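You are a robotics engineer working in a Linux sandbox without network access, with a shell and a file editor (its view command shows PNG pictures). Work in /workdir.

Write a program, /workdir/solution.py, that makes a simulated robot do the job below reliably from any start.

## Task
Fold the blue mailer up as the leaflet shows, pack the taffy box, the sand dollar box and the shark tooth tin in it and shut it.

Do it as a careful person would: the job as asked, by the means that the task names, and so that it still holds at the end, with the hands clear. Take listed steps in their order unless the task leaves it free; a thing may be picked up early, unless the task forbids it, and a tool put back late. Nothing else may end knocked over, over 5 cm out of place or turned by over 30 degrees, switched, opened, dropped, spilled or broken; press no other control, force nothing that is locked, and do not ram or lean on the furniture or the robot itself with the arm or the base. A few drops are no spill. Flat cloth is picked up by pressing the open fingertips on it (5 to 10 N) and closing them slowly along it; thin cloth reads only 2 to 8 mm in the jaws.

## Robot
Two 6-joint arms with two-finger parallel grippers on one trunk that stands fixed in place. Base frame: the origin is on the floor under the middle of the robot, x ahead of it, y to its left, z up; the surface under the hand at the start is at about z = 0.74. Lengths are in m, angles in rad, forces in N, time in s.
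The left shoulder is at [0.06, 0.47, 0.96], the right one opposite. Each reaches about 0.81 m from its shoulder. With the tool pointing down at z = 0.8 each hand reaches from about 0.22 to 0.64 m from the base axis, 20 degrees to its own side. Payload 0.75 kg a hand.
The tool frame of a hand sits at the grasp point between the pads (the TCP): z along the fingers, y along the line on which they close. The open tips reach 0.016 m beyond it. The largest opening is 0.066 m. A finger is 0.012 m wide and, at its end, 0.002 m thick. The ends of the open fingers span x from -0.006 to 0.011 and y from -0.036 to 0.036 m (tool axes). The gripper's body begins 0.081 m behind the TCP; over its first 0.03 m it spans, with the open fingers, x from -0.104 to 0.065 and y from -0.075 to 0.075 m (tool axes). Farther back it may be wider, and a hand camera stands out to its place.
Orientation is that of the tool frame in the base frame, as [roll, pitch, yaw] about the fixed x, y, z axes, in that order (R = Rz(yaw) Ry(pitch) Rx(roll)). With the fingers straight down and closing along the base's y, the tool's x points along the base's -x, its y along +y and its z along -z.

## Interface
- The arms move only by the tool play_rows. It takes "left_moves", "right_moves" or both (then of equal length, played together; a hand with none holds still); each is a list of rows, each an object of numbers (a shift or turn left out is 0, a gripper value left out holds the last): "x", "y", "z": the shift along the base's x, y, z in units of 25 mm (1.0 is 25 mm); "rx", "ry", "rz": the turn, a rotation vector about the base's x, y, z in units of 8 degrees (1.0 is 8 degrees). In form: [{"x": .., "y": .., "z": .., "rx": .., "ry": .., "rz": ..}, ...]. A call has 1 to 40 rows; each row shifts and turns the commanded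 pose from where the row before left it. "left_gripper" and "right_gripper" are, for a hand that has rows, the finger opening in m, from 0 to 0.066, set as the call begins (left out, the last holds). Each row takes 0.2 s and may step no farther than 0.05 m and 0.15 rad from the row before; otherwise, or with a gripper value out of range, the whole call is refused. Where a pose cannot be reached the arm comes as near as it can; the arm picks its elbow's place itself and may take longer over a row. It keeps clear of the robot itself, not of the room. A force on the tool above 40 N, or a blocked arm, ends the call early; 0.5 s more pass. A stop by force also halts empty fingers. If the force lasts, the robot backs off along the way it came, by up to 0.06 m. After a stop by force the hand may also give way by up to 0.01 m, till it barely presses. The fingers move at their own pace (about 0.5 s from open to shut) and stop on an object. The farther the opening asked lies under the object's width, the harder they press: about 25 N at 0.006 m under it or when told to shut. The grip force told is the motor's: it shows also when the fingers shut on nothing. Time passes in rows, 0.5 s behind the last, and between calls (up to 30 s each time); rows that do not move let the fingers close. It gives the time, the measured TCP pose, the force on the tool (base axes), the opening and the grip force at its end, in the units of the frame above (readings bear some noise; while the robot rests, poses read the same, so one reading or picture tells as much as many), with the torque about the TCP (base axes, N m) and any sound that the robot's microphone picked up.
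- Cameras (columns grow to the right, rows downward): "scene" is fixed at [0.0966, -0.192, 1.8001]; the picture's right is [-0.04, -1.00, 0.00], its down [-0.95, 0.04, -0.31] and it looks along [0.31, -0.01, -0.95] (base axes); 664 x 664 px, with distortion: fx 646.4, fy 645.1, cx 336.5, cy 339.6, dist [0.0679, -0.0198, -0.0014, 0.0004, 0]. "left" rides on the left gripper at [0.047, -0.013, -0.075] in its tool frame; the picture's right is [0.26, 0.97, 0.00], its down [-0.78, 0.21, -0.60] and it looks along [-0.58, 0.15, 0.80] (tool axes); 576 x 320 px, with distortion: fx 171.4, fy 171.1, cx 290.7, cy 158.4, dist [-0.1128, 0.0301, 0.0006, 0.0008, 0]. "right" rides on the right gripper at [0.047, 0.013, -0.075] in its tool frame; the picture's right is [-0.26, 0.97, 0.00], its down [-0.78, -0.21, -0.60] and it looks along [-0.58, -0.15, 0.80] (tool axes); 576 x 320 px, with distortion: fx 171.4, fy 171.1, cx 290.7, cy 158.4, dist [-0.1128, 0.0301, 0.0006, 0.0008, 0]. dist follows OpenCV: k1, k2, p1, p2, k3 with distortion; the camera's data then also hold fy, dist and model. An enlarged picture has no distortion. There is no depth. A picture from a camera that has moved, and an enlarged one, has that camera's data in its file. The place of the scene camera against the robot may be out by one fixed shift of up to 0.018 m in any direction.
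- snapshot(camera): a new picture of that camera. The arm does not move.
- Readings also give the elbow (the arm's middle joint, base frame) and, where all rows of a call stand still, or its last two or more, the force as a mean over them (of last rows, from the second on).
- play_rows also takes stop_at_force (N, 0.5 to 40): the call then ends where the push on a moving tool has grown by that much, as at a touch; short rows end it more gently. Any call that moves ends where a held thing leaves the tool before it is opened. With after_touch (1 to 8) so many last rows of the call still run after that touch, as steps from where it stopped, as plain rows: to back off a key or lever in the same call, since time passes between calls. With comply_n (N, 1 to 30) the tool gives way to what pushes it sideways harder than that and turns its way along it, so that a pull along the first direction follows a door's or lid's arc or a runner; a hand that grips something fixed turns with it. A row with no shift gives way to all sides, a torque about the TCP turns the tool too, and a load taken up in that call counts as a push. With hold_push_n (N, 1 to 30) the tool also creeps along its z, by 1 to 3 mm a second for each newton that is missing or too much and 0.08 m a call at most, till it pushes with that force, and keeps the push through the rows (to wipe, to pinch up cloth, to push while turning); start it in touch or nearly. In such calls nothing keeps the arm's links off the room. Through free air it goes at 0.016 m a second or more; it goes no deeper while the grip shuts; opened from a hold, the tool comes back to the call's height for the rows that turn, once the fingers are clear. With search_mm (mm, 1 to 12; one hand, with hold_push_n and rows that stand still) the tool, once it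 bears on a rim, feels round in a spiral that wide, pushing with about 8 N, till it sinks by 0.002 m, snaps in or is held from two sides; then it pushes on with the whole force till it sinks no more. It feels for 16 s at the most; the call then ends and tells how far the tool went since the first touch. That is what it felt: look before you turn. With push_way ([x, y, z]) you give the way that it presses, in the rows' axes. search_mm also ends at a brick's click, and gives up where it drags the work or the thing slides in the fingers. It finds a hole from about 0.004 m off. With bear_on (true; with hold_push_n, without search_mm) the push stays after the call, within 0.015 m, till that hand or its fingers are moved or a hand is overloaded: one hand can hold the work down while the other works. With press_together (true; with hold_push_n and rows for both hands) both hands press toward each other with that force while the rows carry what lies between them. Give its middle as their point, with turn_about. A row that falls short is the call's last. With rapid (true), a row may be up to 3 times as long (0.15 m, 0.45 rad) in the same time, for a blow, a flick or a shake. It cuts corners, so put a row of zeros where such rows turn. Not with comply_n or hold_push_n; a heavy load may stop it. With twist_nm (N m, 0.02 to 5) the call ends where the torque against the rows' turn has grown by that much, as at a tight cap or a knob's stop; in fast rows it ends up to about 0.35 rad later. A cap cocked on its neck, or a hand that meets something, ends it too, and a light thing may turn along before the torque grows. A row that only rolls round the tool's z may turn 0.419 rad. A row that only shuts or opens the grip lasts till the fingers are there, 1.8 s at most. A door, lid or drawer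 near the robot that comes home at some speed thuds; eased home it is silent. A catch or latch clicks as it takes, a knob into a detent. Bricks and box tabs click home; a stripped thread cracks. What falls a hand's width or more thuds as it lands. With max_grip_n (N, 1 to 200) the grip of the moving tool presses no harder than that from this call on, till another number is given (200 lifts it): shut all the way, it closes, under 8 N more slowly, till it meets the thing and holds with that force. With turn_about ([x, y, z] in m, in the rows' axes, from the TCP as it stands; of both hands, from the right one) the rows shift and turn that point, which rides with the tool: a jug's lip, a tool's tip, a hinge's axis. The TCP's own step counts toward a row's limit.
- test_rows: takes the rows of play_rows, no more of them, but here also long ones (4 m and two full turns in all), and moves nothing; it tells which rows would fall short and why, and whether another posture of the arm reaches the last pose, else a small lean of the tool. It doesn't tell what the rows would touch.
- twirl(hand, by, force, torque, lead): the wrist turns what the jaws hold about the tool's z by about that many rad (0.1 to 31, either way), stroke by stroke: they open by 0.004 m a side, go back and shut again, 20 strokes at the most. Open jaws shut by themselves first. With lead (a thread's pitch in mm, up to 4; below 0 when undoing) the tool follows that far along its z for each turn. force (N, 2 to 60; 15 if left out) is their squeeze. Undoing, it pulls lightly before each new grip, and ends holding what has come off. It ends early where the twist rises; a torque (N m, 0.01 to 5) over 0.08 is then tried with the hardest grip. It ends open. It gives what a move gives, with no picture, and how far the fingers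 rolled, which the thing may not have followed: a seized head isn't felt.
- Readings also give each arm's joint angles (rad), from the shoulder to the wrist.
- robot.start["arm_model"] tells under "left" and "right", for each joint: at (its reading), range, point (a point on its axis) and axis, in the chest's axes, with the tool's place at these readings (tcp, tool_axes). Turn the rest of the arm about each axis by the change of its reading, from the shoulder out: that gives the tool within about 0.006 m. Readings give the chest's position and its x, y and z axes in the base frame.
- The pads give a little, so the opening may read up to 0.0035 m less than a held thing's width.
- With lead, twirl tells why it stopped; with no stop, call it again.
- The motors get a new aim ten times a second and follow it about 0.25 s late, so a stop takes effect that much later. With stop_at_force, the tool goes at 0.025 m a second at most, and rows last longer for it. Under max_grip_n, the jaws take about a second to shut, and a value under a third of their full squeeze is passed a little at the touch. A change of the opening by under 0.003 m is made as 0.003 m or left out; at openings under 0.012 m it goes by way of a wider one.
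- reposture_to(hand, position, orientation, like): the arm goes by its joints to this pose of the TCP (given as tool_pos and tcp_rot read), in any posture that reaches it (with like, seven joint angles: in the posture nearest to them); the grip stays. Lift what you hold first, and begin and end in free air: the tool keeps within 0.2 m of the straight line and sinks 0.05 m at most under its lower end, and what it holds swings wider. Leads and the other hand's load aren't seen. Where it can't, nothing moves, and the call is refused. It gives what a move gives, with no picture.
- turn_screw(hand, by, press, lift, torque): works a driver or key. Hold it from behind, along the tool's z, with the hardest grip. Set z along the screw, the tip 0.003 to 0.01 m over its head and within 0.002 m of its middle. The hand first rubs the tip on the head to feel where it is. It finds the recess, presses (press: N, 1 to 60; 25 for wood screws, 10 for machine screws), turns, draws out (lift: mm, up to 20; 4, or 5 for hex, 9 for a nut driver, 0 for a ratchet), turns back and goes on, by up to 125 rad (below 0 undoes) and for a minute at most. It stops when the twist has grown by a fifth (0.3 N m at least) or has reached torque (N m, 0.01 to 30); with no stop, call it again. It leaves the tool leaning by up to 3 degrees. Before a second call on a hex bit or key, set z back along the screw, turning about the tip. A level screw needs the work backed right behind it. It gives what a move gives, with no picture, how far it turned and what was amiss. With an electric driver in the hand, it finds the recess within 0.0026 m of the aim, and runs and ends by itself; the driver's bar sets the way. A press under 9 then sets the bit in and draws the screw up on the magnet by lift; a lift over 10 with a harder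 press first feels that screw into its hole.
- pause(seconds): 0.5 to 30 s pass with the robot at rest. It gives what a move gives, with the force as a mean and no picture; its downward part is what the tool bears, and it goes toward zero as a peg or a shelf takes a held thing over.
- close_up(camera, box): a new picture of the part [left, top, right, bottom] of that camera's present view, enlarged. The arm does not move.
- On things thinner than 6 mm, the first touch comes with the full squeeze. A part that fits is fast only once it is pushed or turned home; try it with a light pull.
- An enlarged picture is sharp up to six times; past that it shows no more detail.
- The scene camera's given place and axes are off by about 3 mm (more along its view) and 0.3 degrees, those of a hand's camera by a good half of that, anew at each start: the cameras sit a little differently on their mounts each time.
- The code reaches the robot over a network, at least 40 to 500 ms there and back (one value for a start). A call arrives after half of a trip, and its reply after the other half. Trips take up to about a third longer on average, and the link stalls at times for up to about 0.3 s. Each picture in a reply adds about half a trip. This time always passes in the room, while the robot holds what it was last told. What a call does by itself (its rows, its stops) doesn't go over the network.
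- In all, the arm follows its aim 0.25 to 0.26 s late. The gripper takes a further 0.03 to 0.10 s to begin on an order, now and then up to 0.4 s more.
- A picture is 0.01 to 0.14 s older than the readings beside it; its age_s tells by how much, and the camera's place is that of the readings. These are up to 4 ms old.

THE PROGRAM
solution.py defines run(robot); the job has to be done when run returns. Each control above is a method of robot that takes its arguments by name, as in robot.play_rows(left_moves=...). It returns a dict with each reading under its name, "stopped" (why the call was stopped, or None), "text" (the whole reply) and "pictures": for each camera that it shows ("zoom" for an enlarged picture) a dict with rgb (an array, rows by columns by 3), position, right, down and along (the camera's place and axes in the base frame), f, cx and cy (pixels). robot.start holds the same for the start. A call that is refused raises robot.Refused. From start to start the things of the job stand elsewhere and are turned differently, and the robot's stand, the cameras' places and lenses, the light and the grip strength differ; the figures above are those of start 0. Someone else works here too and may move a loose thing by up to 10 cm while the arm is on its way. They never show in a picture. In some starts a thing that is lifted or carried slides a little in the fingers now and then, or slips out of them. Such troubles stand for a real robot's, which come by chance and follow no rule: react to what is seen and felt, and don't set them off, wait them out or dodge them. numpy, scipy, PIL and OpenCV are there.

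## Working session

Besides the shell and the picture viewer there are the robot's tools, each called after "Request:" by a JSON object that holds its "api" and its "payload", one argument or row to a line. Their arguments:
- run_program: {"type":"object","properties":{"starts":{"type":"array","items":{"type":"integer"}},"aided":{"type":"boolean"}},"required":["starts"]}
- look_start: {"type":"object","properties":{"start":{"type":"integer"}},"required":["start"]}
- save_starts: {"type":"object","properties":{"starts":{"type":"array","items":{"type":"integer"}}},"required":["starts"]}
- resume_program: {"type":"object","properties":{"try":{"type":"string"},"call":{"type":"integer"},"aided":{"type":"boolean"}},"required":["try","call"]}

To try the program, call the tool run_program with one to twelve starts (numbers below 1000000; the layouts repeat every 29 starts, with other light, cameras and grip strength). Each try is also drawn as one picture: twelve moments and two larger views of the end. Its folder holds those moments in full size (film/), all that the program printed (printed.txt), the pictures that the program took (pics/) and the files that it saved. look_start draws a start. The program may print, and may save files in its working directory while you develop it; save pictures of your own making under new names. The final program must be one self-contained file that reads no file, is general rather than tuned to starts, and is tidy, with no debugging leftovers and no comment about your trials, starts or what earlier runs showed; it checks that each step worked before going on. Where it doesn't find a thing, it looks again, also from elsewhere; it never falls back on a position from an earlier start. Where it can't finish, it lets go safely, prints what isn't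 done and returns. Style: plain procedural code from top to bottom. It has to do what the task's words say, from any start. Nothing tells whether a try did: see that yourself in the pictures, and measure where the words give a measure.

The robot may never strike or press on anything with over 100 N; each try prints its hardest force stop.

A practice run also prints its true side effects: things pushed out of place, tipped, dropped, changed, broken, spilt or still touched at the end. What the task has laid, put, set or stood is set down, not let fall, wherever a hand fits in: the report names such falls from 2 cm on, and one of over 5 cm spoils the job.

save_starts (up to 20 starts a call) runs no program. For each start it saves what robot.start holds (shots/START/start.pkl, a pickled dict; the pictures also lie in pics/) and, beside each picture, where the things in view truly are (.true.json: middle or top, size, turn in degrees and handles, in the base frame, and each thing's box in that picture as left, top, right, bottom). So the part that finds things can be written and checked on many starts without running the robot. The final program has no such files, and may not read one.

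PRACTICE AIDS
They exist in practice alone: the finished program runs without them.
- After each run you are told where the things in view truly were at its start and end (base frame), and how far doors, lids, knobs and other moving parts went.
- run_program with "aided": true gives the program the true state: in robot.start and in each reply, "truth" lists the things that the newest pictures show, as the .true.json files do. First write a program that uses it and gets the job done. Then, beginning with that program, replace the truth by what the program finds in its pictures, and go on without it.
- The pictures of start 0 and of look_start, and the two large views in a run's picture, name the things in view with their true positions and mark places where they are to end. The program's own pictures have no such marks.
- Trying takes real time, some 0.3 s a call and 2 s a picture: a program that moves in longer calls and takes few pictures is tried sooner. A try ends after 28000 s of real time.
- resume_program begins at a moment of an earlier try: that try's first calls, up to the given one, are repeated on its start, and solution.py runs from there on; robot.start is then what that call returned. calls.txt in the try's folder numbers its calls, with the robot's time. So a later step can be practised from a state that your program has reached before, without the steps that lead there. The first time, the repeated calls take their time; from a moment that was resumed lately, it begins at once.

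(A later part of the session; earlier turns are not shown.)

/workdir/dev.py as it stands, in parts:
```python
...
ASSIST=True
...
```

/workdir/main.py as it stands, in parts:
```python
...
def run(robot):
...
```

```bash
cd /workdir
cut -c1-200 runs/053_start219/log.txt
```

```text
STEP finding the things
cal box(0 0 y0) 0.24 0.015 [76, 79, 82, 87, 90]
  taffy box err [-1.  2.] y-1
  sand dollar box err [ 0. -3.] y0
  shark tooth tin err [-1. -2.] y0
CKPT finding the things 72 t=97
STEP setting the sand dollar box aside
  sand dollar box seen [ 0. -1.  0.] err [ 0. -2.] y0
   gripped r tip [296  -7   5] d [ 0 -2 -1] F [ 1 -5  4] w51 box(-0 -0 y0)  
  sand dollar box seen [2. 0. 0.] err [-1. -0.] y0
CKPT setting the sand dollar box aside 88 t=121
STEP setting the taffy box aside
  taffy box seen [-1.  3.  0.] err [-1. -0.] y-1
   gripped l tip [-230  135    4] d [ 1 -1 -2] F [-5 -6  2] w44 box(-0 0 y0)  
  taffy box seen [0. 1. 0.] err [-1. -0.] y-1
CKPT setting the taffy box aside 104 t=146
STEP setting the shark tooth tin aside
  shark tooth tin seen [-1. -1.  0.] err [ 1. -1.] y0
   gripped r tip [211 134   5] d [ 0  1 -1] F [ 4 -8  4] w52 box(0 -0 y0)  
  shark tooth tin seen [ 0. -1.  0.] err [ 1. -1.] y0
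CKPT setting the shark tooth tin aside 120 t=168
STEP laying the blank out
  LOOK 8  err(0.0 -0.2 y0.1) moved 0 mis [0.001] 
  LOOK 9  err(0.2 -0.2 y0.1) moved 0 mis [0.005] 
  LOOK 10  err(-0.2 -0.1 y-0.0) moved 14 mis [0.002] 
  LOOK 11  err(-0.4 -0.1 y0.1) moved 0 mis [0.002] 
  LOOK 12  err(-0.1 0.2 y0.1) moved 13 mis [0.003] 
  LOOK 13  err(-0.4 0.1 y0.0) moved 0 mis [0.003] 
  LOOK 14  err(-0.2 -0.3 y0.1) moved 20 mis [0.152 0.002] 
  LOOK 15  err(-0.1 -0.2 y0.1) moved 0 mis [0.002] 
  LOOK 16  err(-0.2 -0.1 y0.1) moved 6 mis [0.002] 
  LOOK 17  err(-0.2 -0.1 y0.1) moved 0 mis [0.002] 
  LOOK 18  err(-0.3 -0.2 y0.0) moved 5 mis [0.002] 
CKPT laying the blank out 195 t=236
STEP folding the front wall
  LOOK 19  err(-0.2 -0.1 y-0.0) moved 0 mis [0.002] 
   hold l tip [-22  31   3] d [ 0 -1  0] F [ 7 -6 20] w0 box(0 -1 y0)  
  LOOK 20  err(-0.3 0.1 y0.1) moved 1 mis [0.002] 
   edge r tip [ -23 -109    1] d [-1  1  1] F [ -6 -12   5] w66 box(-0 0 y0)  
   pried r tip [ -23 -101   29] d [-1 -1 -4] F [ -1 -12  -6] w66 box(-0 0 y-0)  F=29
   let go r tip [ -24 -125   24] d [-2 -1 -1] F [ 8 10 -5] w66 box(-0 1 y0)  F=12
   under r tip [ -24 -100    4] d [-2  1  1] F [-5 -5  6] w36 box(-0 1 y0)  
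   over r tip [-22 -14  30] d [ 0 -4 -1] F [ -7 -14  18] w35 box(-0 1 y0)  F=144 lFE=-16 rFE=-16
   held r tip [-23 -12  28] d [-1 -2 -4] F [-2 -7 12] w36 box(-0 1 y0)  F=147 lFE=-28 rFE=-28
   back r tip [-23 -96  74] d [-1 -1 -1] F [ 7  7 -7] w36 box(-0 1 y0)  F=87 lFE=-13 rFE=-13
  LOOK 21  err(-0.1 -0.3 y0.1) moved 1 mis [0.001] F=86(-1) lFE=-11(+1) rFE=-11(+1)
CKPT folding the front wall 226 t=290
STEP folding the back wall
  LOOK 22  err(-0.1 -0.3 y0.0) moved 0 mis [0.002] F=87(-0) lFE=-11(+2) rFE=-11(+2)
   hold r tip [ -1 -14   3] d [-1  1  0] F [ 5  6 20] w0 box(-0 -0 y-0)  
   leant r tip [ -2 -16   3] d [-2 -1  0] F [ 0 -1 23] w0 box(-2 -3 y0)  F=53 lFE=-8 rFE=-8
  LOOK 23  err(-0.1 -0.4 y0.1) moved 3 mis [0.004] F=53(+1) lFE=-7(+0) rFE=-8(-0)
   edge l tip [  0 260   0] d [ 0 -1  0] F [-6 11  6] w66 box(-0 -0 y0)  
   pried l tip [  0 234  93] d [ 0 -1 -1] F [-1  8 -5] w66 box(0 -0 y-0)  B=9 Lid=22 Tuck=7
   let go l tip [  1 273  25] d [ 1 -1  0] F [ 2 -1  4] w66 box(-0 -1 y-0)  B=-0 Lid=5 Tuck=0
   under l tip [  1 246   4] d [ 1 -3  0] F [-8  3  5] w36 box(-0 -1 y-0)  
   up l tip [ -1  89 173] d [-1 -1 -4] F [-11  10  -2] w36 box(0 -0 y-0)  B=62 Lid=23
   off l tip [  0 221 164] d [ 0 -1  0] F [10 -5 -4] w36 box(-0 -1 y-0)  B=27 Lid=9
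   up l tip [ 1 48 59] d [ 1 -3  5] F [-6  8  6] w0 box(0 -0 y-0)  B=94
   over l tip [-4 10 30] d [-4  0 -2] F [-12  18  23] w0 box(0 -0 y-0)  B=146 Lid=-44 lBE=-22 rBE=-22
   held l tip [-4  7 27] d [-4 -2 -5] F [-4  8 16] w0 box(0 -1 y-0)  B=150 Lid=-51 lBE=-42 rBE=-42
   upright r tip [ -1 -16   3] d [-1 -1  0] F [-7 -8 14] w0 box(-0 -1 y-0)  B=85 F=70 Lid=-26 lBE=-21 rBE=-21
  LOOK 24  err(-0.4 -0.4 y-0.3) moved 1 mis [0.001] B=85(+0) Lid=-26(-0) F=70(-0) lBE=-21(-0) rBE=-21(-0) F=70(-0) lFE=-9(+1) rFE=-8(+1)
CKPT folding the back wall 265 t=360
STEP turning the mailer
  LOOK 25  err(-0.2 -0.0 y0.0) moved 0 mis [0.004] F=70(-0) lFE=-9(+1) rFE=-8(+2) B=85(+0) Lid=-26(+0) lBE=-21(-1) rBE=-21(-0)
   gripped r tip [-30 -61  32] d [0 2 0] F [-4 -4  2] w2 box(-1 2 y0)  
   carried r tip [-30 -64  31] d [ 0 -2 -1] F [14 -5  4] w2 box(-3 -1 y1)  B=81
  LOOK 26  err(0.3 -0.2 y0.1) moved 3 mis [0.013] F=70(+0) lFE=-9(+1) rFE=-10(+0) B=81(+0) Lid=-27(-1) lBE=-21(-1) rBE=-21(-0)
CKPT turning the mailer 284 t=399
STEP folding the right ears
  LOOK 27  err(0.0 -0.3 y0.0) moved 0 mis [0.015] F=70(+0) lFE=-9(+1) rFE=-10(+0) B=81(+0) Lid=-27(-0) lBE=-21(-0) rBE=-21(+0)
   hold l tip [35 -4  3] d [ 0 -1  0] F [ 2  1 21] w0 box(1 0 y0)  
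   ear r tip [ 55 -35  15] d [-1 -4  0] F [ 6 -5  5] w0 box(1 0 y-0)  F=78 rFE=160
   back r tip [105 -24  16] d [ 0 -1  0] F [-6  7 -9] w0 box(0 0 y-0)  rFE=90
   ear r tip [57 31 17] d [1 0 2] F [ 7 -6  6] w0 box(0 0 y-0)  B=76 rBE=147
   back r tip [107  22  16] d [ 2 -2  0] F [ 2 -4  0] w0 box(0 -0 y0)  rBE=83
   front r tip [ 72 -58  31] d [0 0 1] F [ 7 -8  5] w0 box(0 -0 y0)  F=93
   back r tip [107  66 111] d [3 2 1] F [-5 14 -4] w0 box(0 -0 y-0)  B=93 F=87 Lid=-11 rW=8
   done r tip [182  20  89] d [ 2  0 -1] F [-2 10 -7] w0 box(0 -0 y0)  B=86 Lid=-22 rW=2
  LOOK 28  err(0.5 -0.5 y0.1) moved 1 mis [0.009] rFE=88(-2) rBE=88(+5) F=88(+0) B=87(+1) Lid=-23(-1) F=88(+0) lFE=-10(-0) rFE=88(-2) B=87(+1) Lid=-23(-1) lBE=-21(-0) rBE=88(+5)
CKPT folding the right ears 314 t=459
STEP folding the left ears
  LOOK 29  err(0.2 -0.6 y0.0) moved 0 mis [0.008] F=88(+0) lFE=-10(+0) rFE=88(-2) B=87(+2) Lid=-24(-2) lBE=-20(+0) rBE=87(+4)
   hold r tip [-35  -7   3] d [ 0 -4  0] F [-13   9  20] w0 box(0 -1 y0)  
   ear l tip [-55 -33  15] d [ 2 -2  0] F [-7 -5  5] w0 box(0 -1 y0)  F=80 lFE=155
   back l tip [-105  -22   16] d [0 2 0] F [ 5  6 -9] w0 box(0 -1 y0)  lFE=87
   ear l tip [-56  33  16] d [0 2 1] F [-8 -6  6] w0 box(1 -1 y0)  B=75 Lid=-27 lBE=151
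   back l tip [-106   25   15] d [-1  1 -1] F [-1 -2 -6] w0 box(1 -1 y0)  lBE=85
   front l tip [-71 -59  30] d [ 1 -1  0] F [-8 -9  6] w0 box(1 -1 y-0)  F=93
   back l tip [-106   69  110] d [-2  5  0] F [ 4 13 -5] w0 box(1 -1 y-0)  B=93 F=88 Lid=-13 lW=7
   done l tip [-179   22   90] d [1 2 0] F [ 3 11 -7] w0 box(1 -1 y0)  B=86 Lid=-22 lW=1
  LOOK 30  err(0.4 -0.6 y0.1) moved 2 mis [0.005] lFE=88(+1) lBE=86(+1) F=88(+0) B=87(+1) Lid=-23(-2) F=88(+0) lFE=88(+1) rFE=88(-2) B=87(+1) Lid=-23(-2) lBE=86(+1) rBE=87(+3)
CKPT folding the left ears 344 t=519
STEP folding the left side
  LOOK 31  err(0.4 -0.7 y-0.2) moved 0 mis [0.011] F=88(+1) lFE=87(+0) rFE=90(-0) B=88(+2) Lid=-24(-2) lBE=85(-0) rBE=87(+4)
   hold r tip [12 -7  3] d [ 0 -2  0] F [-7  4 19] w0 box(1 -0 y-0)  
  LOOK 32  err(0.4 -0.4 y0.2) moved 1 mis [0.01] F=86(-1) lFE=89(+2) rFE=91(+1) B=87(+2) Lid=-24(-2) lBE=83(-2) rBE=87(+4)
   edge l tip [-207  -22    1] d [1 0 1] F [-12  -7   3] w66 box(1 -1 y0)  
   pried l tip [-188  -21   44] d [4 1 1] F [-6  0 -4] w66 box(2 -1 y-0)  lI=32 lT=15
   let go l tip [-221  -21   26] d [2 1 1] F [2 1 4] w66 box(1 -1 y-0)  lI=13 lT=2
   under l tip [-194  -23    4] d [ 3 -1  0] F [-4 -5  4] w36 box(2 -1 y-0)  
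   up l tip [-74 -24 101] d [ 2 -2  1] F [-8 -6  2] w36 box(2 -1 y-0)  lBE=89 lI=24 lO=85 lT=10
   off l tip [-169    0   62] d [1 0 0] F [-5 -7  5] w48 box(2 -1 y-0)  lBE=85 lI=15 lO=39 lT=4
   o85 l tip [-95  -1  82] d [ 2 -1  1] F [-7 -7  3] w48 box(2 -1 y-0)  lBE=88 lO=80
   roll102 l tip [-68  -5  52] d [-2 -5 -6] F [-5 -5  7] w48 box(2 -1 y-0)  lFE=90 lI=34 lO=90 lT=96
   roll130 l tip [-47   0  28] d [-3  0 -2] F [-6 -5  4] w48 box(2 -1 y-0)  lI=39 lT=98
   pinch l tip [-81  -1  22] d [ 4 -1  4] F [4 0 9] w18 box(-2 -2 y-0)  lI=82 lT=84
   hard l tip [-81  -1  23] d [ 4 -1  5] F [ 2  1 10] w16 box(-2 -2 y-0)  lI=91 lT=77
  TEXT 376 heard: click
   eased l tip [-83  -1  20] d [ 2 -1  4] F [ 3  0 26] w8 box(1 -1 y-0)  lI=97 lT=84
   off l tip [-84  -1 100] d [ 1 -1  0] F [ 0  0 -7] w40 box(2 0 y-0)  
  LOOK 33  err(-0.0 -0.8 y0.1) moved 2 mis [0.006] lO=90(+0) lI=90(-5) F=88(-0) lFE=83(-7) rFE=91(+1) B=90(+2) Lid=-25(-2) lBE=84(-5) rBE=87(+4)
CKPT folding the left side 385 t=586
STEP folding the right side
  LOOK 34  err(-0.5 -0.9 y0.1) moved 0 mis [0.008] F=88(-1) lFE=76(-13) rFE=87(-2) B=90(+2) Lid=-24(-2) lBE=76(-14) rBE=86(+3)
   hold l tip [-11  -6   3] d [ 1 -1  0] F [ 9  7 18] w0 box(2 0 y0)  
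  LOOK 35 FAIL err(-0.0 -1.0 y0.3) moved 2 mis [0.016] F=87(-2) lFE=73(-16) rFE=88(-2) B=89(+1) Lid=-23(-0) lBE=76(-14) rBE=83(-0)
   edge r tip [208 -24   1] d [-1 -2  1] F [12 -8  4] w66 box(-0 0 y0)  
   pried r tip [189 -23  45] d [-3 -1  1] F [ 6 -1 -4] w66 box(-1 -0 y-0)  rI=32 rT=16
   let go r tip [223 -25  26] d [ 0 -3  1] F [-2  2  5] w66 box(-1 -0 y-0)  rI=13 rT=2
   under r tip [194 -24   5] d [-3 -2  2] F [ 3 -6  4] w36 box(-1 -0 y-0)  
   up r tip [ 74 -25 102] d [-2 -3  2] F [ 8 -6  4] w36 box(-1 -0 y-0)  rI=24 rO=84 rT=10
   off r tip [171  -2  64] d [ 1 -2  2] F [ 4 -7  5] w48 box(-1 -0 y-0)  rI=15 rO=39 rT=4
   o85 r tip [96 -2 83] d [-1 -2  2] F [ 6 -7  4] w48 box(-1 -0 y-0)  rBE=88 rO=80
   roll102 r tip [69 -6 51] d [ 3 -6 -7] F [ 4 -3  6] w48 box(-1 -0 y-0)  rI=31 rO=88 rT=99
   roll130 r tip [47  1 29] d [ 4  1 -1] F [ 6 -4  4] w48 box(-1 -0 y-0)  rI=38
   pinch r tip [82 -3 22] d [-3 -3  4] F [ 0 -3  9] w19 box(3 -2 y1)  rI=82 rT=84
   hard r tip [83 -2 22] d [-2 -2  4] F [ 0 -1  8] w15 box(2 -2 y1)  rI=98 rT=73
  TEXT 417 heard: click
   eased r tip [84 -2 20] d [-1 -2  4] F [-3  1 27] w8 box(0 -1 y-0)  B=89 rT=82
   off r tip [ 85  -2 100] d [ 0 -2  0] F [-1  0 -6] w40 box(-1 -0 y-0)  
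  LOOK 36  err(1.1 -0.4 y-0.2) moved 2 mis [0.005] rO=88(-1) rI=90(-7) F=89(-0) lFE=89(+0) rFE=89(-0) B=90(+1) Lid=-24(-1) lBE=89(-0) rBE=89(-0)
CKPT folding the right side 426 t=654
STEP creasing the tuck flap
  LOOK 37  err(0.4 -0.7 y-0.5) moved 1 mis [0.006] F=88(-1) lFE=89(+0) rFE=89(-0) B=91(+2) Lid=-25(-2) lBE=89(-0) rBE=81(-9)
   hold r tip [-20 -11   3] d [ 0 -3  0] F [-4  2 19] w0 box(0 -2 y-0)  
  LOOK 38  err(0.8 -1.5 y-0.7) moved 1 mis [0.008] Lid=-24(-1) Tuck=2(+1) F=90(+0) lFE=89(+0) rFE=89(-0) B=90(+1) Lid=-24(-1) lBE=83(-6) rBE=78(-11)
   pinched l tip [-59 103 169] d [ 0  1 -2] F [ -6 -10   6] w2 box(1 -1 y-1)  Lid=-25
   rolled l tip [-59  66 149] d [ 0  2 -1] F [-5 -9  7] w2 box(1 -1 y-1)  Lid=-21 Tuck=119 lW=-24
   off l tip [-150   77  168] d [ 0  1 -1] F [ 5 11 -8] w20 box(1 -1 y-1)  Tuck=60 lW=-10
  LOOK 39  err(1.5 -0.5 y0.7) moved 1 mis [0.027] Lid=-20(+2) Tuck=59(-2) F=88(-1) lFE=89(+0) rFE=89(-0) B=89(-0) Lid=-20(+2) lBE=83(-7) rBE=77(-12) Tuck=59(-2)
CKPT creasing the tuck flap 455 t=707
STEP folding the left wing
  LOOK 40 FAIL err(1.3 -0.7 y0.5) moved 0 mis [0.017] F=88(-1) lFE=89(+0) rFE=89(-0) B=89(-1) Lid=-20(+2) lBE=82(-8) rBE=68(-21) Tuck=58(-2)
   hold r tip [-20 -12   3] d [ 0 -4  0] F [-10   6  21] w0 box(-0 -1 y0)  rI=92 rT=87
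   wing l tip [-51  69  96] d [-3  2 -4] F [-5 -6  4] w0 box(-0 -1 y0)  Lid=-39 lW=167
   off l tip [-125   21  115] d [0 0 0] F [ 5  9 -7] w0 box(-0 -1 y0)  lW=96
  LOOK 41  err(0.5 -0.7 y0.3) moved 1 mis [0.018] Lid=-28(-0) lW=100(+4) F=89(-1) lFE=89(+0) rFE=89(+0) B=90(+1) Lid=-28(-0) lBE=89(-0) rBE=89(+0) Tuck=58(-2)
CKPT folding the left wing 475 t=743
STEP folding the right wing
  LOOK 42  err(0.0 -0.7 y0.5) moved 0 mis [0.014] F=88(-1) lFE=89(+0) rFE=89(+0) B=89(+0) Lid=-27(+1) lBE=89(-0) rBE=89(+0) Tuck=58(-3) lW=98(+3)
   hold l tip [20 -9  3] d [ 0 -1  0] F [ 6  4 22] w0 box(0 -1 y1)  Lid=-28 lI=90 lT=89
   wing r tip [51 70 96] d [ 3  0 -2] F [ 4 -5  6] w0 box(0 -1 y1)  Lid=-39 rW=168
   off r tip [126  25 118] d [ 1 -1  0] F [-5 10 -7] w0 box(0 -1 y1)  rW=97
  LOOK 43  err(0.7 -1.3 y0.5) moved 2 mis [0.026] Lid=-28(-0) rW=100(+3) F=89(-1) lFE=89(+0) rFE=89(+0) B=90(+1) Lid=-28(-0) lBE=89(-0) rBE=89(+0) Tuck=58(-2) lW=98(+3)
CKPT folding the right wing 495 t=778
STEP packing the taffy box
  taffy box seen [0. 0. 0.] err [-1. -0.] y-1
   gripped l tip [-459   -4    6] d [0 0 0] F [ 0 -1  5] w44 box(1 -1 y0)  Lid=-28
   down l tip [ 0 -4  8] d [ 0 -2 -2] F [-15 -12   4] w44 box(1 -0 y0)  
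  LOOK 45  err(0.5 -0.9 y0.4) moved 0 mis [0.06 0.06] F=89(-1) lFE=89(+0) rFE=89(+0) B=90(+1) Lid=-28(-0) lBE=89(-0) rBE=89(+0) Tuck=59(-2) lW=97(+2) rW=100(+3)
  taffy box at [-1. -2. 11.] yaw -1 tilt 0
CKPT packing the taffy box 514 t=819
STEP packing the sand dollar box
  sand dollar box seen [-1.  1.  0.] err [ 0. -1.] y0
   gripped r tip [428 -27   8] d [0 1 2] F [ 0 -4  6] w51 box(1 -1 y0)  
   down r tip [-31  -5  30] d [-2 -3  4] F [ 16 -12   5] w51 box(1 -1 y0)  
  LOOK 47  err(0.9 -1.4 y0.5) moved 1 mis [0.04] F=88(-1) lFE=89(+0) rFE=89(+0) B=90(+1) Lid=-28(-1) lBE=89(-0) rBE=89(+0) Tuck=58(-2) lW=98(+3) rW=101(+4)
  sand dollar box at [-31.  -4.  27.] yaw 0 tilt 0
CKPT packing the sand dollar box 533 t=859
STEP packing the shark tooth tin
  shark tooth tin seen [0. 0. 0.] err [ 1. -1.] y0
   gripped r tip [432  75   8] d [-1  0  2] F [ 0 -5  4] w52 box(1 -1 y0)  
   down r tip [28 -6 27] d [-1 -4  1] F [12 -9  4] w52 box(1 -1 y0)  
  LOOK 49  err(1.2 -1.4 y0.4) moved 0 mis [0.065 0.065] F=88(-1) lFE=89(+0) rFE=89(+0) B=90(+1) Lid=-28(+0) lBE=89(-0) rBE=89(+0) Tuck=58(-3) lW=99(+3) rW=101(+4)
  shark tooth tin at [27. -4. 27.] yaw -34 tilt 0
CKPT packing the shark tooth tin 552 t=899
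STEP shutting the lid
  LOOK 50  err(1.5 -1.5 y0.6) moved 0 mis [0.124 0.124] F=89(-1) lFE=84(-5) rFE=80(-9) B=92(+3) Lid=-31(-3) lBE=87(-3) rBE=82(-8) Tuck=58(-2) lW=100(+5) rW=102(+5)
   holding r tip [83 -1 59] d [ 1 -1 -2] F [-3  4 19] w11 box(1 -1 y1)  rI=84 rT=95
   lid l tip [ -2 -32  68] d [-2  0 -2] F [3 2 8] w0 box(1 -1 y1)  Lid=84 Tuck=58
   up l tip [ -1  44 145] d [-1  0 -2] F [-10 -12   1] w0 box(1 -1 y1)  F=90 Lid=51
  LOOK 51  err(1.6 -1.3 y0.4) moved 1 mis [0.039] Lid=49(-1) Tuck=57(+1) F=89(-1) lFE=87(-2) rFE=78(-11) B=92(+1) Lid=49(-1) lBE=87(-3) rBE=84(-6) Tuck=57(+1) lW=98(+3) rW=102(+5)
   tuck143/56 l tip [ 24 -63 103] d [-1  0 -4] F [12  4  0] w57 box(2 -1 y0)  Lid=56
   tuck135/76 l tip [ 24 -51 109] d [-1  0 -4] F [-15  -9  -1] w58 box(2 -1 y0)  Lid=50 Tuck=75
   tuck138/90 l tip [ 24 -46  97] d [-1  2 -3] F [ 5 -1  5] w58 box(2 -1 y0)  Lid=54 Tuck=96
   tuck141/103 l tip [ 23 -43  85] d [-2  0 -5] F [-12 -10   4] w58 box(2 -1 y0)  Lid=61 Tuck=110
   tuck143/116 l tip [ 23 -32  84] d [-2  4  0] F [-14 -12   4] w58 box(2 -1 y0)  Tuck=132
   tuck150/116 l tip [ 23 -30  74] d [-2  8  1] F [ 4 -2  6] w58 box(2 -1 y0)  
   tuck157/114 l tip [ 20 -31  60] d [-5 10 -1] F [ 4 -2  5] w58 box(2 -1 y0)  Lid=64 Tuck=129
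   lid82 l tip [21  1 79] d [-4  3 -3] F [16  8 -2] w56 box(2 -1 y0)  Lid=68 Tuck=106
   lid80 l tip [19 -1 80] d [-6 11  0] F [19 11 -2] w56 box(2 -1 y0)  F=86 Tuck=103
   lid72 l tip [20 -1 80] d [-5 19  8] F [ 3  6 16] w56 box(2 -1 y0)  
   lid64 l tip [20 -2 80] d [-5 20 16] F [ 4  6 25] w55 box(2 -1 y0)  
   lid59 l tip [21 -1 80] d [-4 21 21] F [-1  3 31] w55 box(2 -1 y0)  
   off l tip [ 16 -28 146] d [ 0 -1 -3] F [ 1  1 -8] w57 box(2 -1 y0)  Lid=65
  LOOK 52  err(0.5 -1.0 y0.3) moved 0 mis [0.019] Lid=65(-1) Tuck=102(-1) F=88(-1) lFE=82(-7) rFE=76(-14) B=92(+1) Lid=65(-1) lBE=85(-5) rBE=80(-9) Tuck=102(-1) lW=98(+3) rW=102(+5)
NOT DONE shutting the lid
STEP shutting the lid
  LOOK 53  err(1.0 -1.0 y0.4) moved 0 mis [0.033] F=88(-1) lFE=82(-8) rFE=75(-14) B=92(+1) Lid=64(-1) lBE=85(-4) rBE=80(-9) Tuck=103(+0) lW=98(+3) rW=102(+5)
   holding r tip [84 -1 60] d [ 2 -1 -1] F [ 1 -1 20] w11 box(-0 -1 y0)  
   tuck158/103 l tip [ 24 -45  61] d [-1  2  1] F [4 1 5] w56 box(-0 -1 y0)  F=89 Lid=89 Tuck=91
   tuck135/76 l tip [ 20 -45 108] d [-5  6 -5] F [-2  0 -6] w57 box(-0 -1 y0)  
   tuck138/90 l tip [ 17 -33  96] d [-8 14 -4] F [ 0 -1  3] w57 box(-0 -1 y0)  
   tuck141/103 l tip [ 12 -24  85] d [-13  19  -5] F [-9 -4  2] w57 box(-0 -1 y0)  
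   tuck143/116 l tip [ 11 -10  83] d [-14  26  -1] F [-15  -6   1] w57 box(-0 -1 y0)  
   tuck150/116 l tip [ 13 -14  72] d [-12  25  -1] F [3 2 4] w57 box(-0 -1 y0)  
   tuck157/114 l tip [ 14 -19  60] d [-11  22  -1] F [3 2 6] w57 box(-0 -1 y0)  
   lid82 l tip [21  4 78] d [-4  6 -4] F [17  8 -3] w56 box(-0 -1 y0)  
   lid80 l tip [18  1 79] d [-7 13 -1] F [11  9 -2] w56 box(-0 -1 y0)  F=87
   lid72 l tip [18  0 79] d [-7 20  7] F [ 8  7 16] w55 box(-0 -1 y0)  
   lid64 l tip [19  0 80] d [-6 22 16] F [ 2  6 24] w55 box(-0 -1 y0)  
   lid59 l tip [19  2 80] d [-6 24 21] F [-1  5 31] w55 box(-0 -1 y0)  
   off l tip [ 14 -24 146] d [-1  1 -3] F [ 0  1 -7] w57 box(-0 -1 y0)  F=89
  LOOK 54  err(1.1 -1.3 y-0.0) moved 2 mis [0.] Lid=90(-1) Tuck=86(-3) F=89(-0) lFE=83(-7) rFE=75(-15) B=93(+2) Lid=90(-1) lBE=87(-3) rBE=81(-9) Tuck=86(-3) lW=98(+3) rW=102(+5)
CKPT shutting the lid 627 t=1039
```

View /workdir/runs/053_start219/film.png

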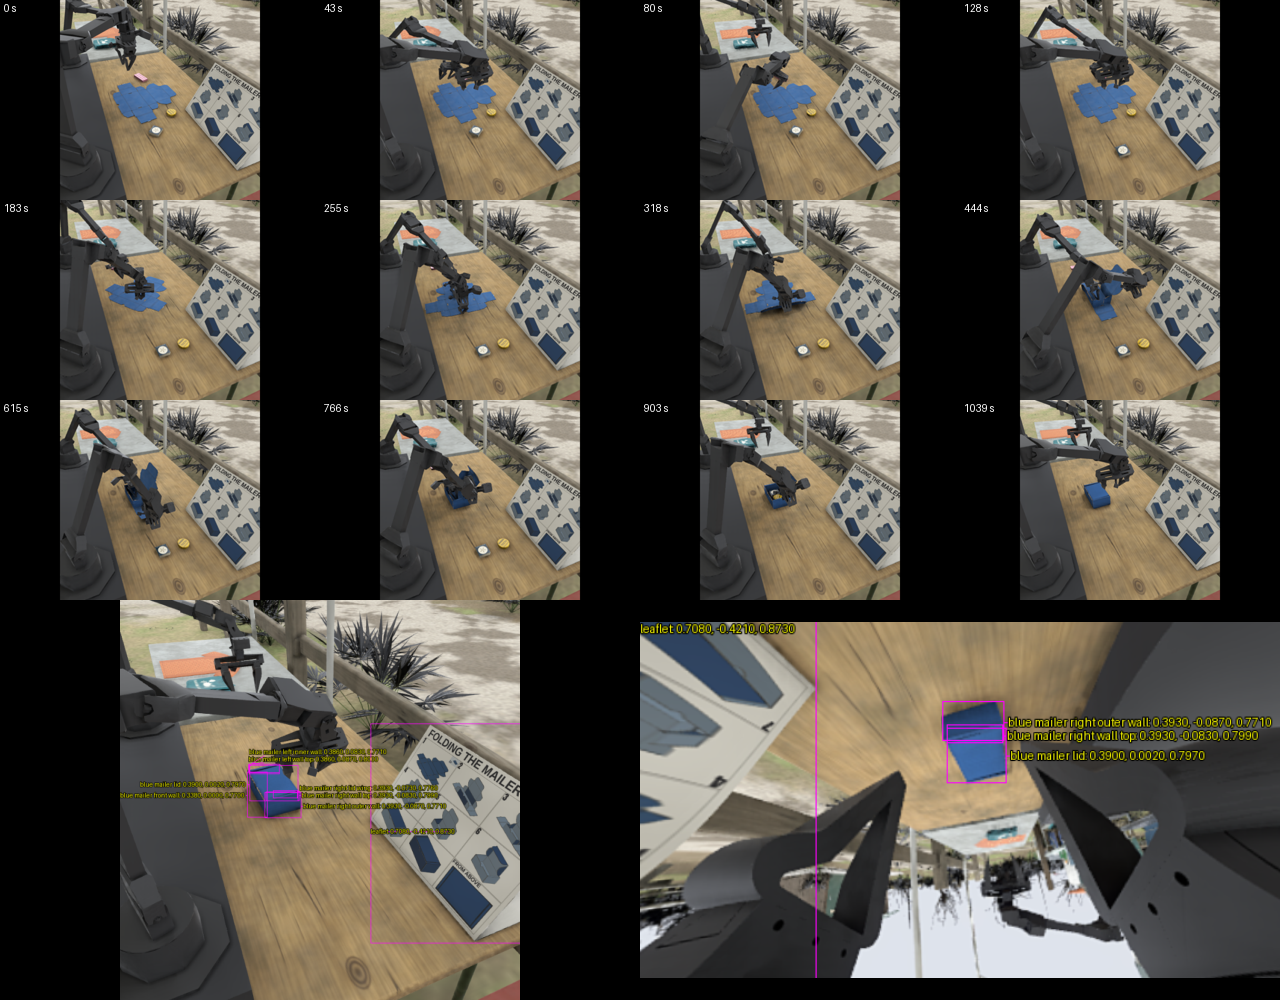

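```bash
cd /workdir && ls -l --time-style=full-iso runs/053_start0/{solution.py,log.txt,v01*,film.png} | cut -c30-; sed -n '1,/CKPT laying/p' runs/053_start0/log.txt | cut -c1-130; sed -n '/STEP shutting/,$p' runs/053_start0/log.txt | cut -c1-130
```

```text
3284 1970-01-01 00:00:00.000000000 +0000 runs/053_start0/film.png
7834 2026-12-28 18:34:11.776557822 +0000 runs/053_start0/log.txt
9716 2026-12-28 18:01:05.690231743 +0000 runs/053_start0/solution.py
5978 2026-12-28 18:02:41.076478075 +0000 runs/053_start0/v01_cal.pkl
STEP finding the things
cal box(0 0 y0) 0.25 0.013 [53, 80, 87, 89, 94]
  taffy box err [1. 3.] y0
  sand dollar box err [-6. -6.] y4
  shark tooth tin err [ 3. -1.] y0
CKPT finding the things 72 t=111
STEP setting the shark tooth tin aside
  shark tooth tin seen [ 2. -2.  0.] err [1. 0.] y0
   gripped r tip [238 136   3] d [ 1 -1 -3] F [0 1 3] w0 box(0 -0 y0)  
UPSET setting the shark tooth tin aside shark tooth tin is not in the fingers
  LOOK 3  err(-0.2 0.2 y0.2) moved 0 mis [0.001] 
STEP setting the shark tooth tin aside
  shark tooth tin seen [-2. -1. -0.] err [2. 1.] y0
   gripped r tip [172 162   5] d [-1 -2 -1] F [ 4 -4  3] w52 box(-0 0 y0)  
  shark tooth tin seen [-2.  0.  0.] err [2. 0.] y0
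CKPT setting the shark tooth tin aside 114 t=177
STEP setting the sand dollar box aside
  sand dollar box seen [-8. -7.  0.] err [2. 1.] y0
   gripped r tip [163 246   2] d [ 2 -2 -4] F [-4  6  4] w51 box(-0 0 y0)  
  sand dollar box seen [-2.  0.  0.] err [ 2. -1.] y2
CKPT setting the sand dollar box aside 130 t=202
STEP setting the taffy box aside
  taffy box seen [1. 2. 0.] err [0. 1.] y0
  SHORT call 139 left  row 21 (row 21: joint 4 at its end (1 is at the shoulder); short by 0.002 m and 0.052 rad)
  taffy box seen None NOT FOUND
  taffy box seen [-2.  0.  0.] err [1. 2.] y1
   gripped l tip [-275  156    4] d [ 2  0 -2] F [-3 -7  4] w44 box(-0 0 y0)  
  taffy box seen [ 0. -2. -0.] err [-3.  1.] y1
CKPT setting the taffy box aside 171 t=290
STEP laying the blank out
  LOOK 12  err(-0.1 0.2 y0.2) moved 0 mis [0.001] 
  LOOK 13  err(-0.1 0.2 y0.2) moved 0 mis [0.019] 
  LOOK 14  err(-0.3 -0.3 y0.3) moved 25 mis [0.141 0.008] 
  LOOK 15  err(-0.3 -0.2 y0.2) moved 0 mis [0.029] 
  LOOK 16  err(-0.5 -0.1 y0.4) moved 10 mis [0.013] 
  LOOK 17  err(-0.5 -0.0 y0.4) moved 0 mis [0.016] 
  LOOK 18  err(-0.6 0.2 y0.3) moved 8 mis [0.006] 
  LOOK 19  err(-0.7 0.0 y0.3) moved 0 mis [0.005] 
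  LOOK 20  err(-0.1 0.3 y0.3) moved 19 mis [0.115 0.004] 
  LOOK 21  err(-0.2 0.2 y0.3) moved 0 mis [0.011] 
  LOOK 22  err(0.0 0.6 y0.4) moved 5 mis [0.005] 
  LOOK 23  err(-0.2 0.6 y0.4) moved 0 mis [0.009] 
  LOOK 24  err(0.2 0.4 y0.2) moved 5 mis [0.005] 
  LOOK 25  err(0.1 0.3 y0.3) moved 0 mis [0.008] 
  LOOK 26  err(0.0 0.5 y0.2) moved 2 mis [0.006] 
UPSET laying the blank out the blank doesn't slide
  LOOK 27  err(-0.1 0.4 y0.2) moved 0 mis [0.002] 
STEP laying the blank out
  LOOK 28  err(-0.0 0.4 y0.2) moved 0 mis [0.002] 
  LOOK 29  err(0.0 0.4 y0.3) moved 0 mis [0.007] 
  LOOK 30  err(-0.1 0.4 y0.3) moved 2 mis [0.005] 
  LOOK 31  err(-0.0 0.3 y0.3) moved 0 mis [0.005] 
  LOOK 32  err(0.3 0.5 y0.2) moved 2 mis [0.005] 
CKPT laying the blank out 312 t=452
STEP shutting the lid
  LOOK 64  err(0.2 -0.9 y0.2) moved 0 mis [0.144 0.144] F=89(+0) lFE=89(-0) rFE=83(-7) B=90(+0) Lid=-28(+0) lBE=84(-5) rBE=82(-7) 
   holding r tip [84  4 59] d [ 2  4 -2] F [ 1  0 23] w12 box(-3 0 y0)  rI=85 rT=94
   lid l tip [ -1 -31  67] d [-1  0 -3] F [-1  1 10] w0 box(-3 0 y0)  Lid=85 Tuck=53
   up l tip [  1  43 145] d [ 1 -1 -3] F [ -7 -11   0] w0 box(-3 -1 y0)  B=91 Lid=52
  LOOK 65  err(0.3 -1.1 y-0.1) moved 3 mis [0.034] Lid=50(-1) Tuck=52(+1) F=90(-1) lFE=86(-4) rFE=83(-7) B=92(+1) Lid=50(-1) lBE=8
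   tuck144/52 l tip [ 26 -66 105] d [ 1 -2 -4] F [ 7  4 -2] w56 box(0 -1 y-0)  Lid=54 Tuck=56
   tuck135/76 l tip [ 25 -50 108] d [ 0  0 -5] F [-13  -9   1] w57 box(0 -1 y-0)  Tuck=72
   tuck138/90 l tip [ 25 -47  94] d [ 0  1 -6] F [ 1 -3  5] w57 box(0 -1 y-0)  Lid=57 Tuck=92
   tuck141/103 l tip [ 25 -43  85] d [ 0  0 -5] F [-11 -10   3] w57 box(0 -1 y-0)  Lid=62 Tuck=106
   tuck143/116 l tip [ 25 -36  81] d [ 0  0 -3] F [-16 -14   4] w58 box(0 -0 y-0)  B=85 Lid=68 Tuck=116
   tuck150/116 l tip [ 26 -36  69] d [ 1  3 -4] F [ 1 -4  5] w58 box(0 2 y-2)  Lid=74
   tuck157/114 l tip [ 26 -38  57] d [ 1  3 -5] F [ 2 -5  4] w57 box(0 2 y-2)  Lid=80
   lid82 l tip [24  3 81] d [-1  5 -1] F [15 10 -2] w56 box(0 2 y-2)  B=89 F=86 Lid=71 Tuck=99
   lid80 l tip [18  2 81] d [-7 14  1] F [14 12  0] w56 box(0 2 y-2)  
   lid72 l tip [18  2 80] d [-7 22  8] F [ 3  7 18] w55 box(0 2 y-2)  
   lid64 l tip [18  2 80] d [-7 24 16] F [-3  4 27] w55 box(0 2 y-2)  
   lid59 l tip [18  2 80] d [-7 24 21] F [-16  -2  30] w54 box(0 2 y-2)  
   off l tip [ 17 -26 145] d [ 3 -3 -4] F [ 2  0 -6] w56 box(0 2 y-2)  Tuck=102
  LOOK 66  err(-0.4 -1.1 y-0.1) moved 3 mis [0.02] Lid=67(-1) Tuck=101(-0) F=88(+0) lFE=76(-13) rFE=83(-7) B=91(+1) Lid=67(-1) lBE
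NOT DONE shutting the lid
STEP shutting the lid
  LOOK 67  err(-0.2 -1.1 y-0.1) moved 0 mis [0.042] F=88(+0) lFE=76(-13) rFE=82(-7) B=91(+1) Lid=67(-1) lBE=75(-14) rBE=83(-7) Tuc
   holding r tip [84  3 59] d [ 2  3 -2] F [-2  3 20] w12 box(-3 -0 y1)  Lid=68
   tuck159/101 l tip [ 27 -48  58] d [2 0 0] F [-5 -2  8] w56 box(-3 -0 y1)  F=89 Lid=92 Tuck=88
   tuck135/76 l tip [ 22 -47 103] d [ -3   3 -10] F [ 2  1 -7] w56 box(-3 -0 y1)  
   tuck138/90 l tip [ 19 -36  92] d [-6 12 -8] F [0 1 4] w56 box(-3 -0 y1)  
   tuck141/103 l tip [ 15 -27  83] d [-10  16  -6] F [-11  -7   2] w56 box(-3 -0 y1)  
   tuck143/116 l tip [ 14 -14  80] d [-11  22  -3] F [-12  -7   2] w56 box(-3 -0 y1)  
   tuck150/116 l tip [ 15 -18  68] d [-10  21  -4] F [-2 -2  3] w56 box(-3 -1 y1)  
   tuck157/114 l tip [ 15 -21  58] d [-10  19  -3] F [2 2 6] w56 box(-3 -1 y1)  
   lid82 l tip [21  4 79] d [-4  6 -3] F [14 11 -1] w56 box(-3 -1 y1)  
   lid80 l tip [20  0 79] d [-5 12 -1] F [14 13  0] w55 box(-3 -1 y1)  F=86
   lid72 l tip [19 -1 80] d [-6 19  8] F [ 8  9 14] w54 box(-3 -1 y1)  
   lid64 l tip [19  0 80] d [-6 22 16] F [-6  2 26] w54 box(-3 -1 y1)  
   lid59 l tip [20  1 80] d [-5 23 21] F [-4  3 34] w54 box(-3 -1 y1)  
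   off l tip [ 16 -25 142] d [ 1 -1 -6] F [ 1  1 -6] w56 box(-2 -1 y1)  F=89
  LOOK 68 FAIL err(-0.2 -0.8 y0.6) moved 2 mis [0.014] Lid=91(-0) Tuck=85(-3) F=89(-0) lFE=75(-14) rFE=83(-6) B=92(+1) Lid=91(-0) 
CKPT shutting the lid 744 t=1349
```

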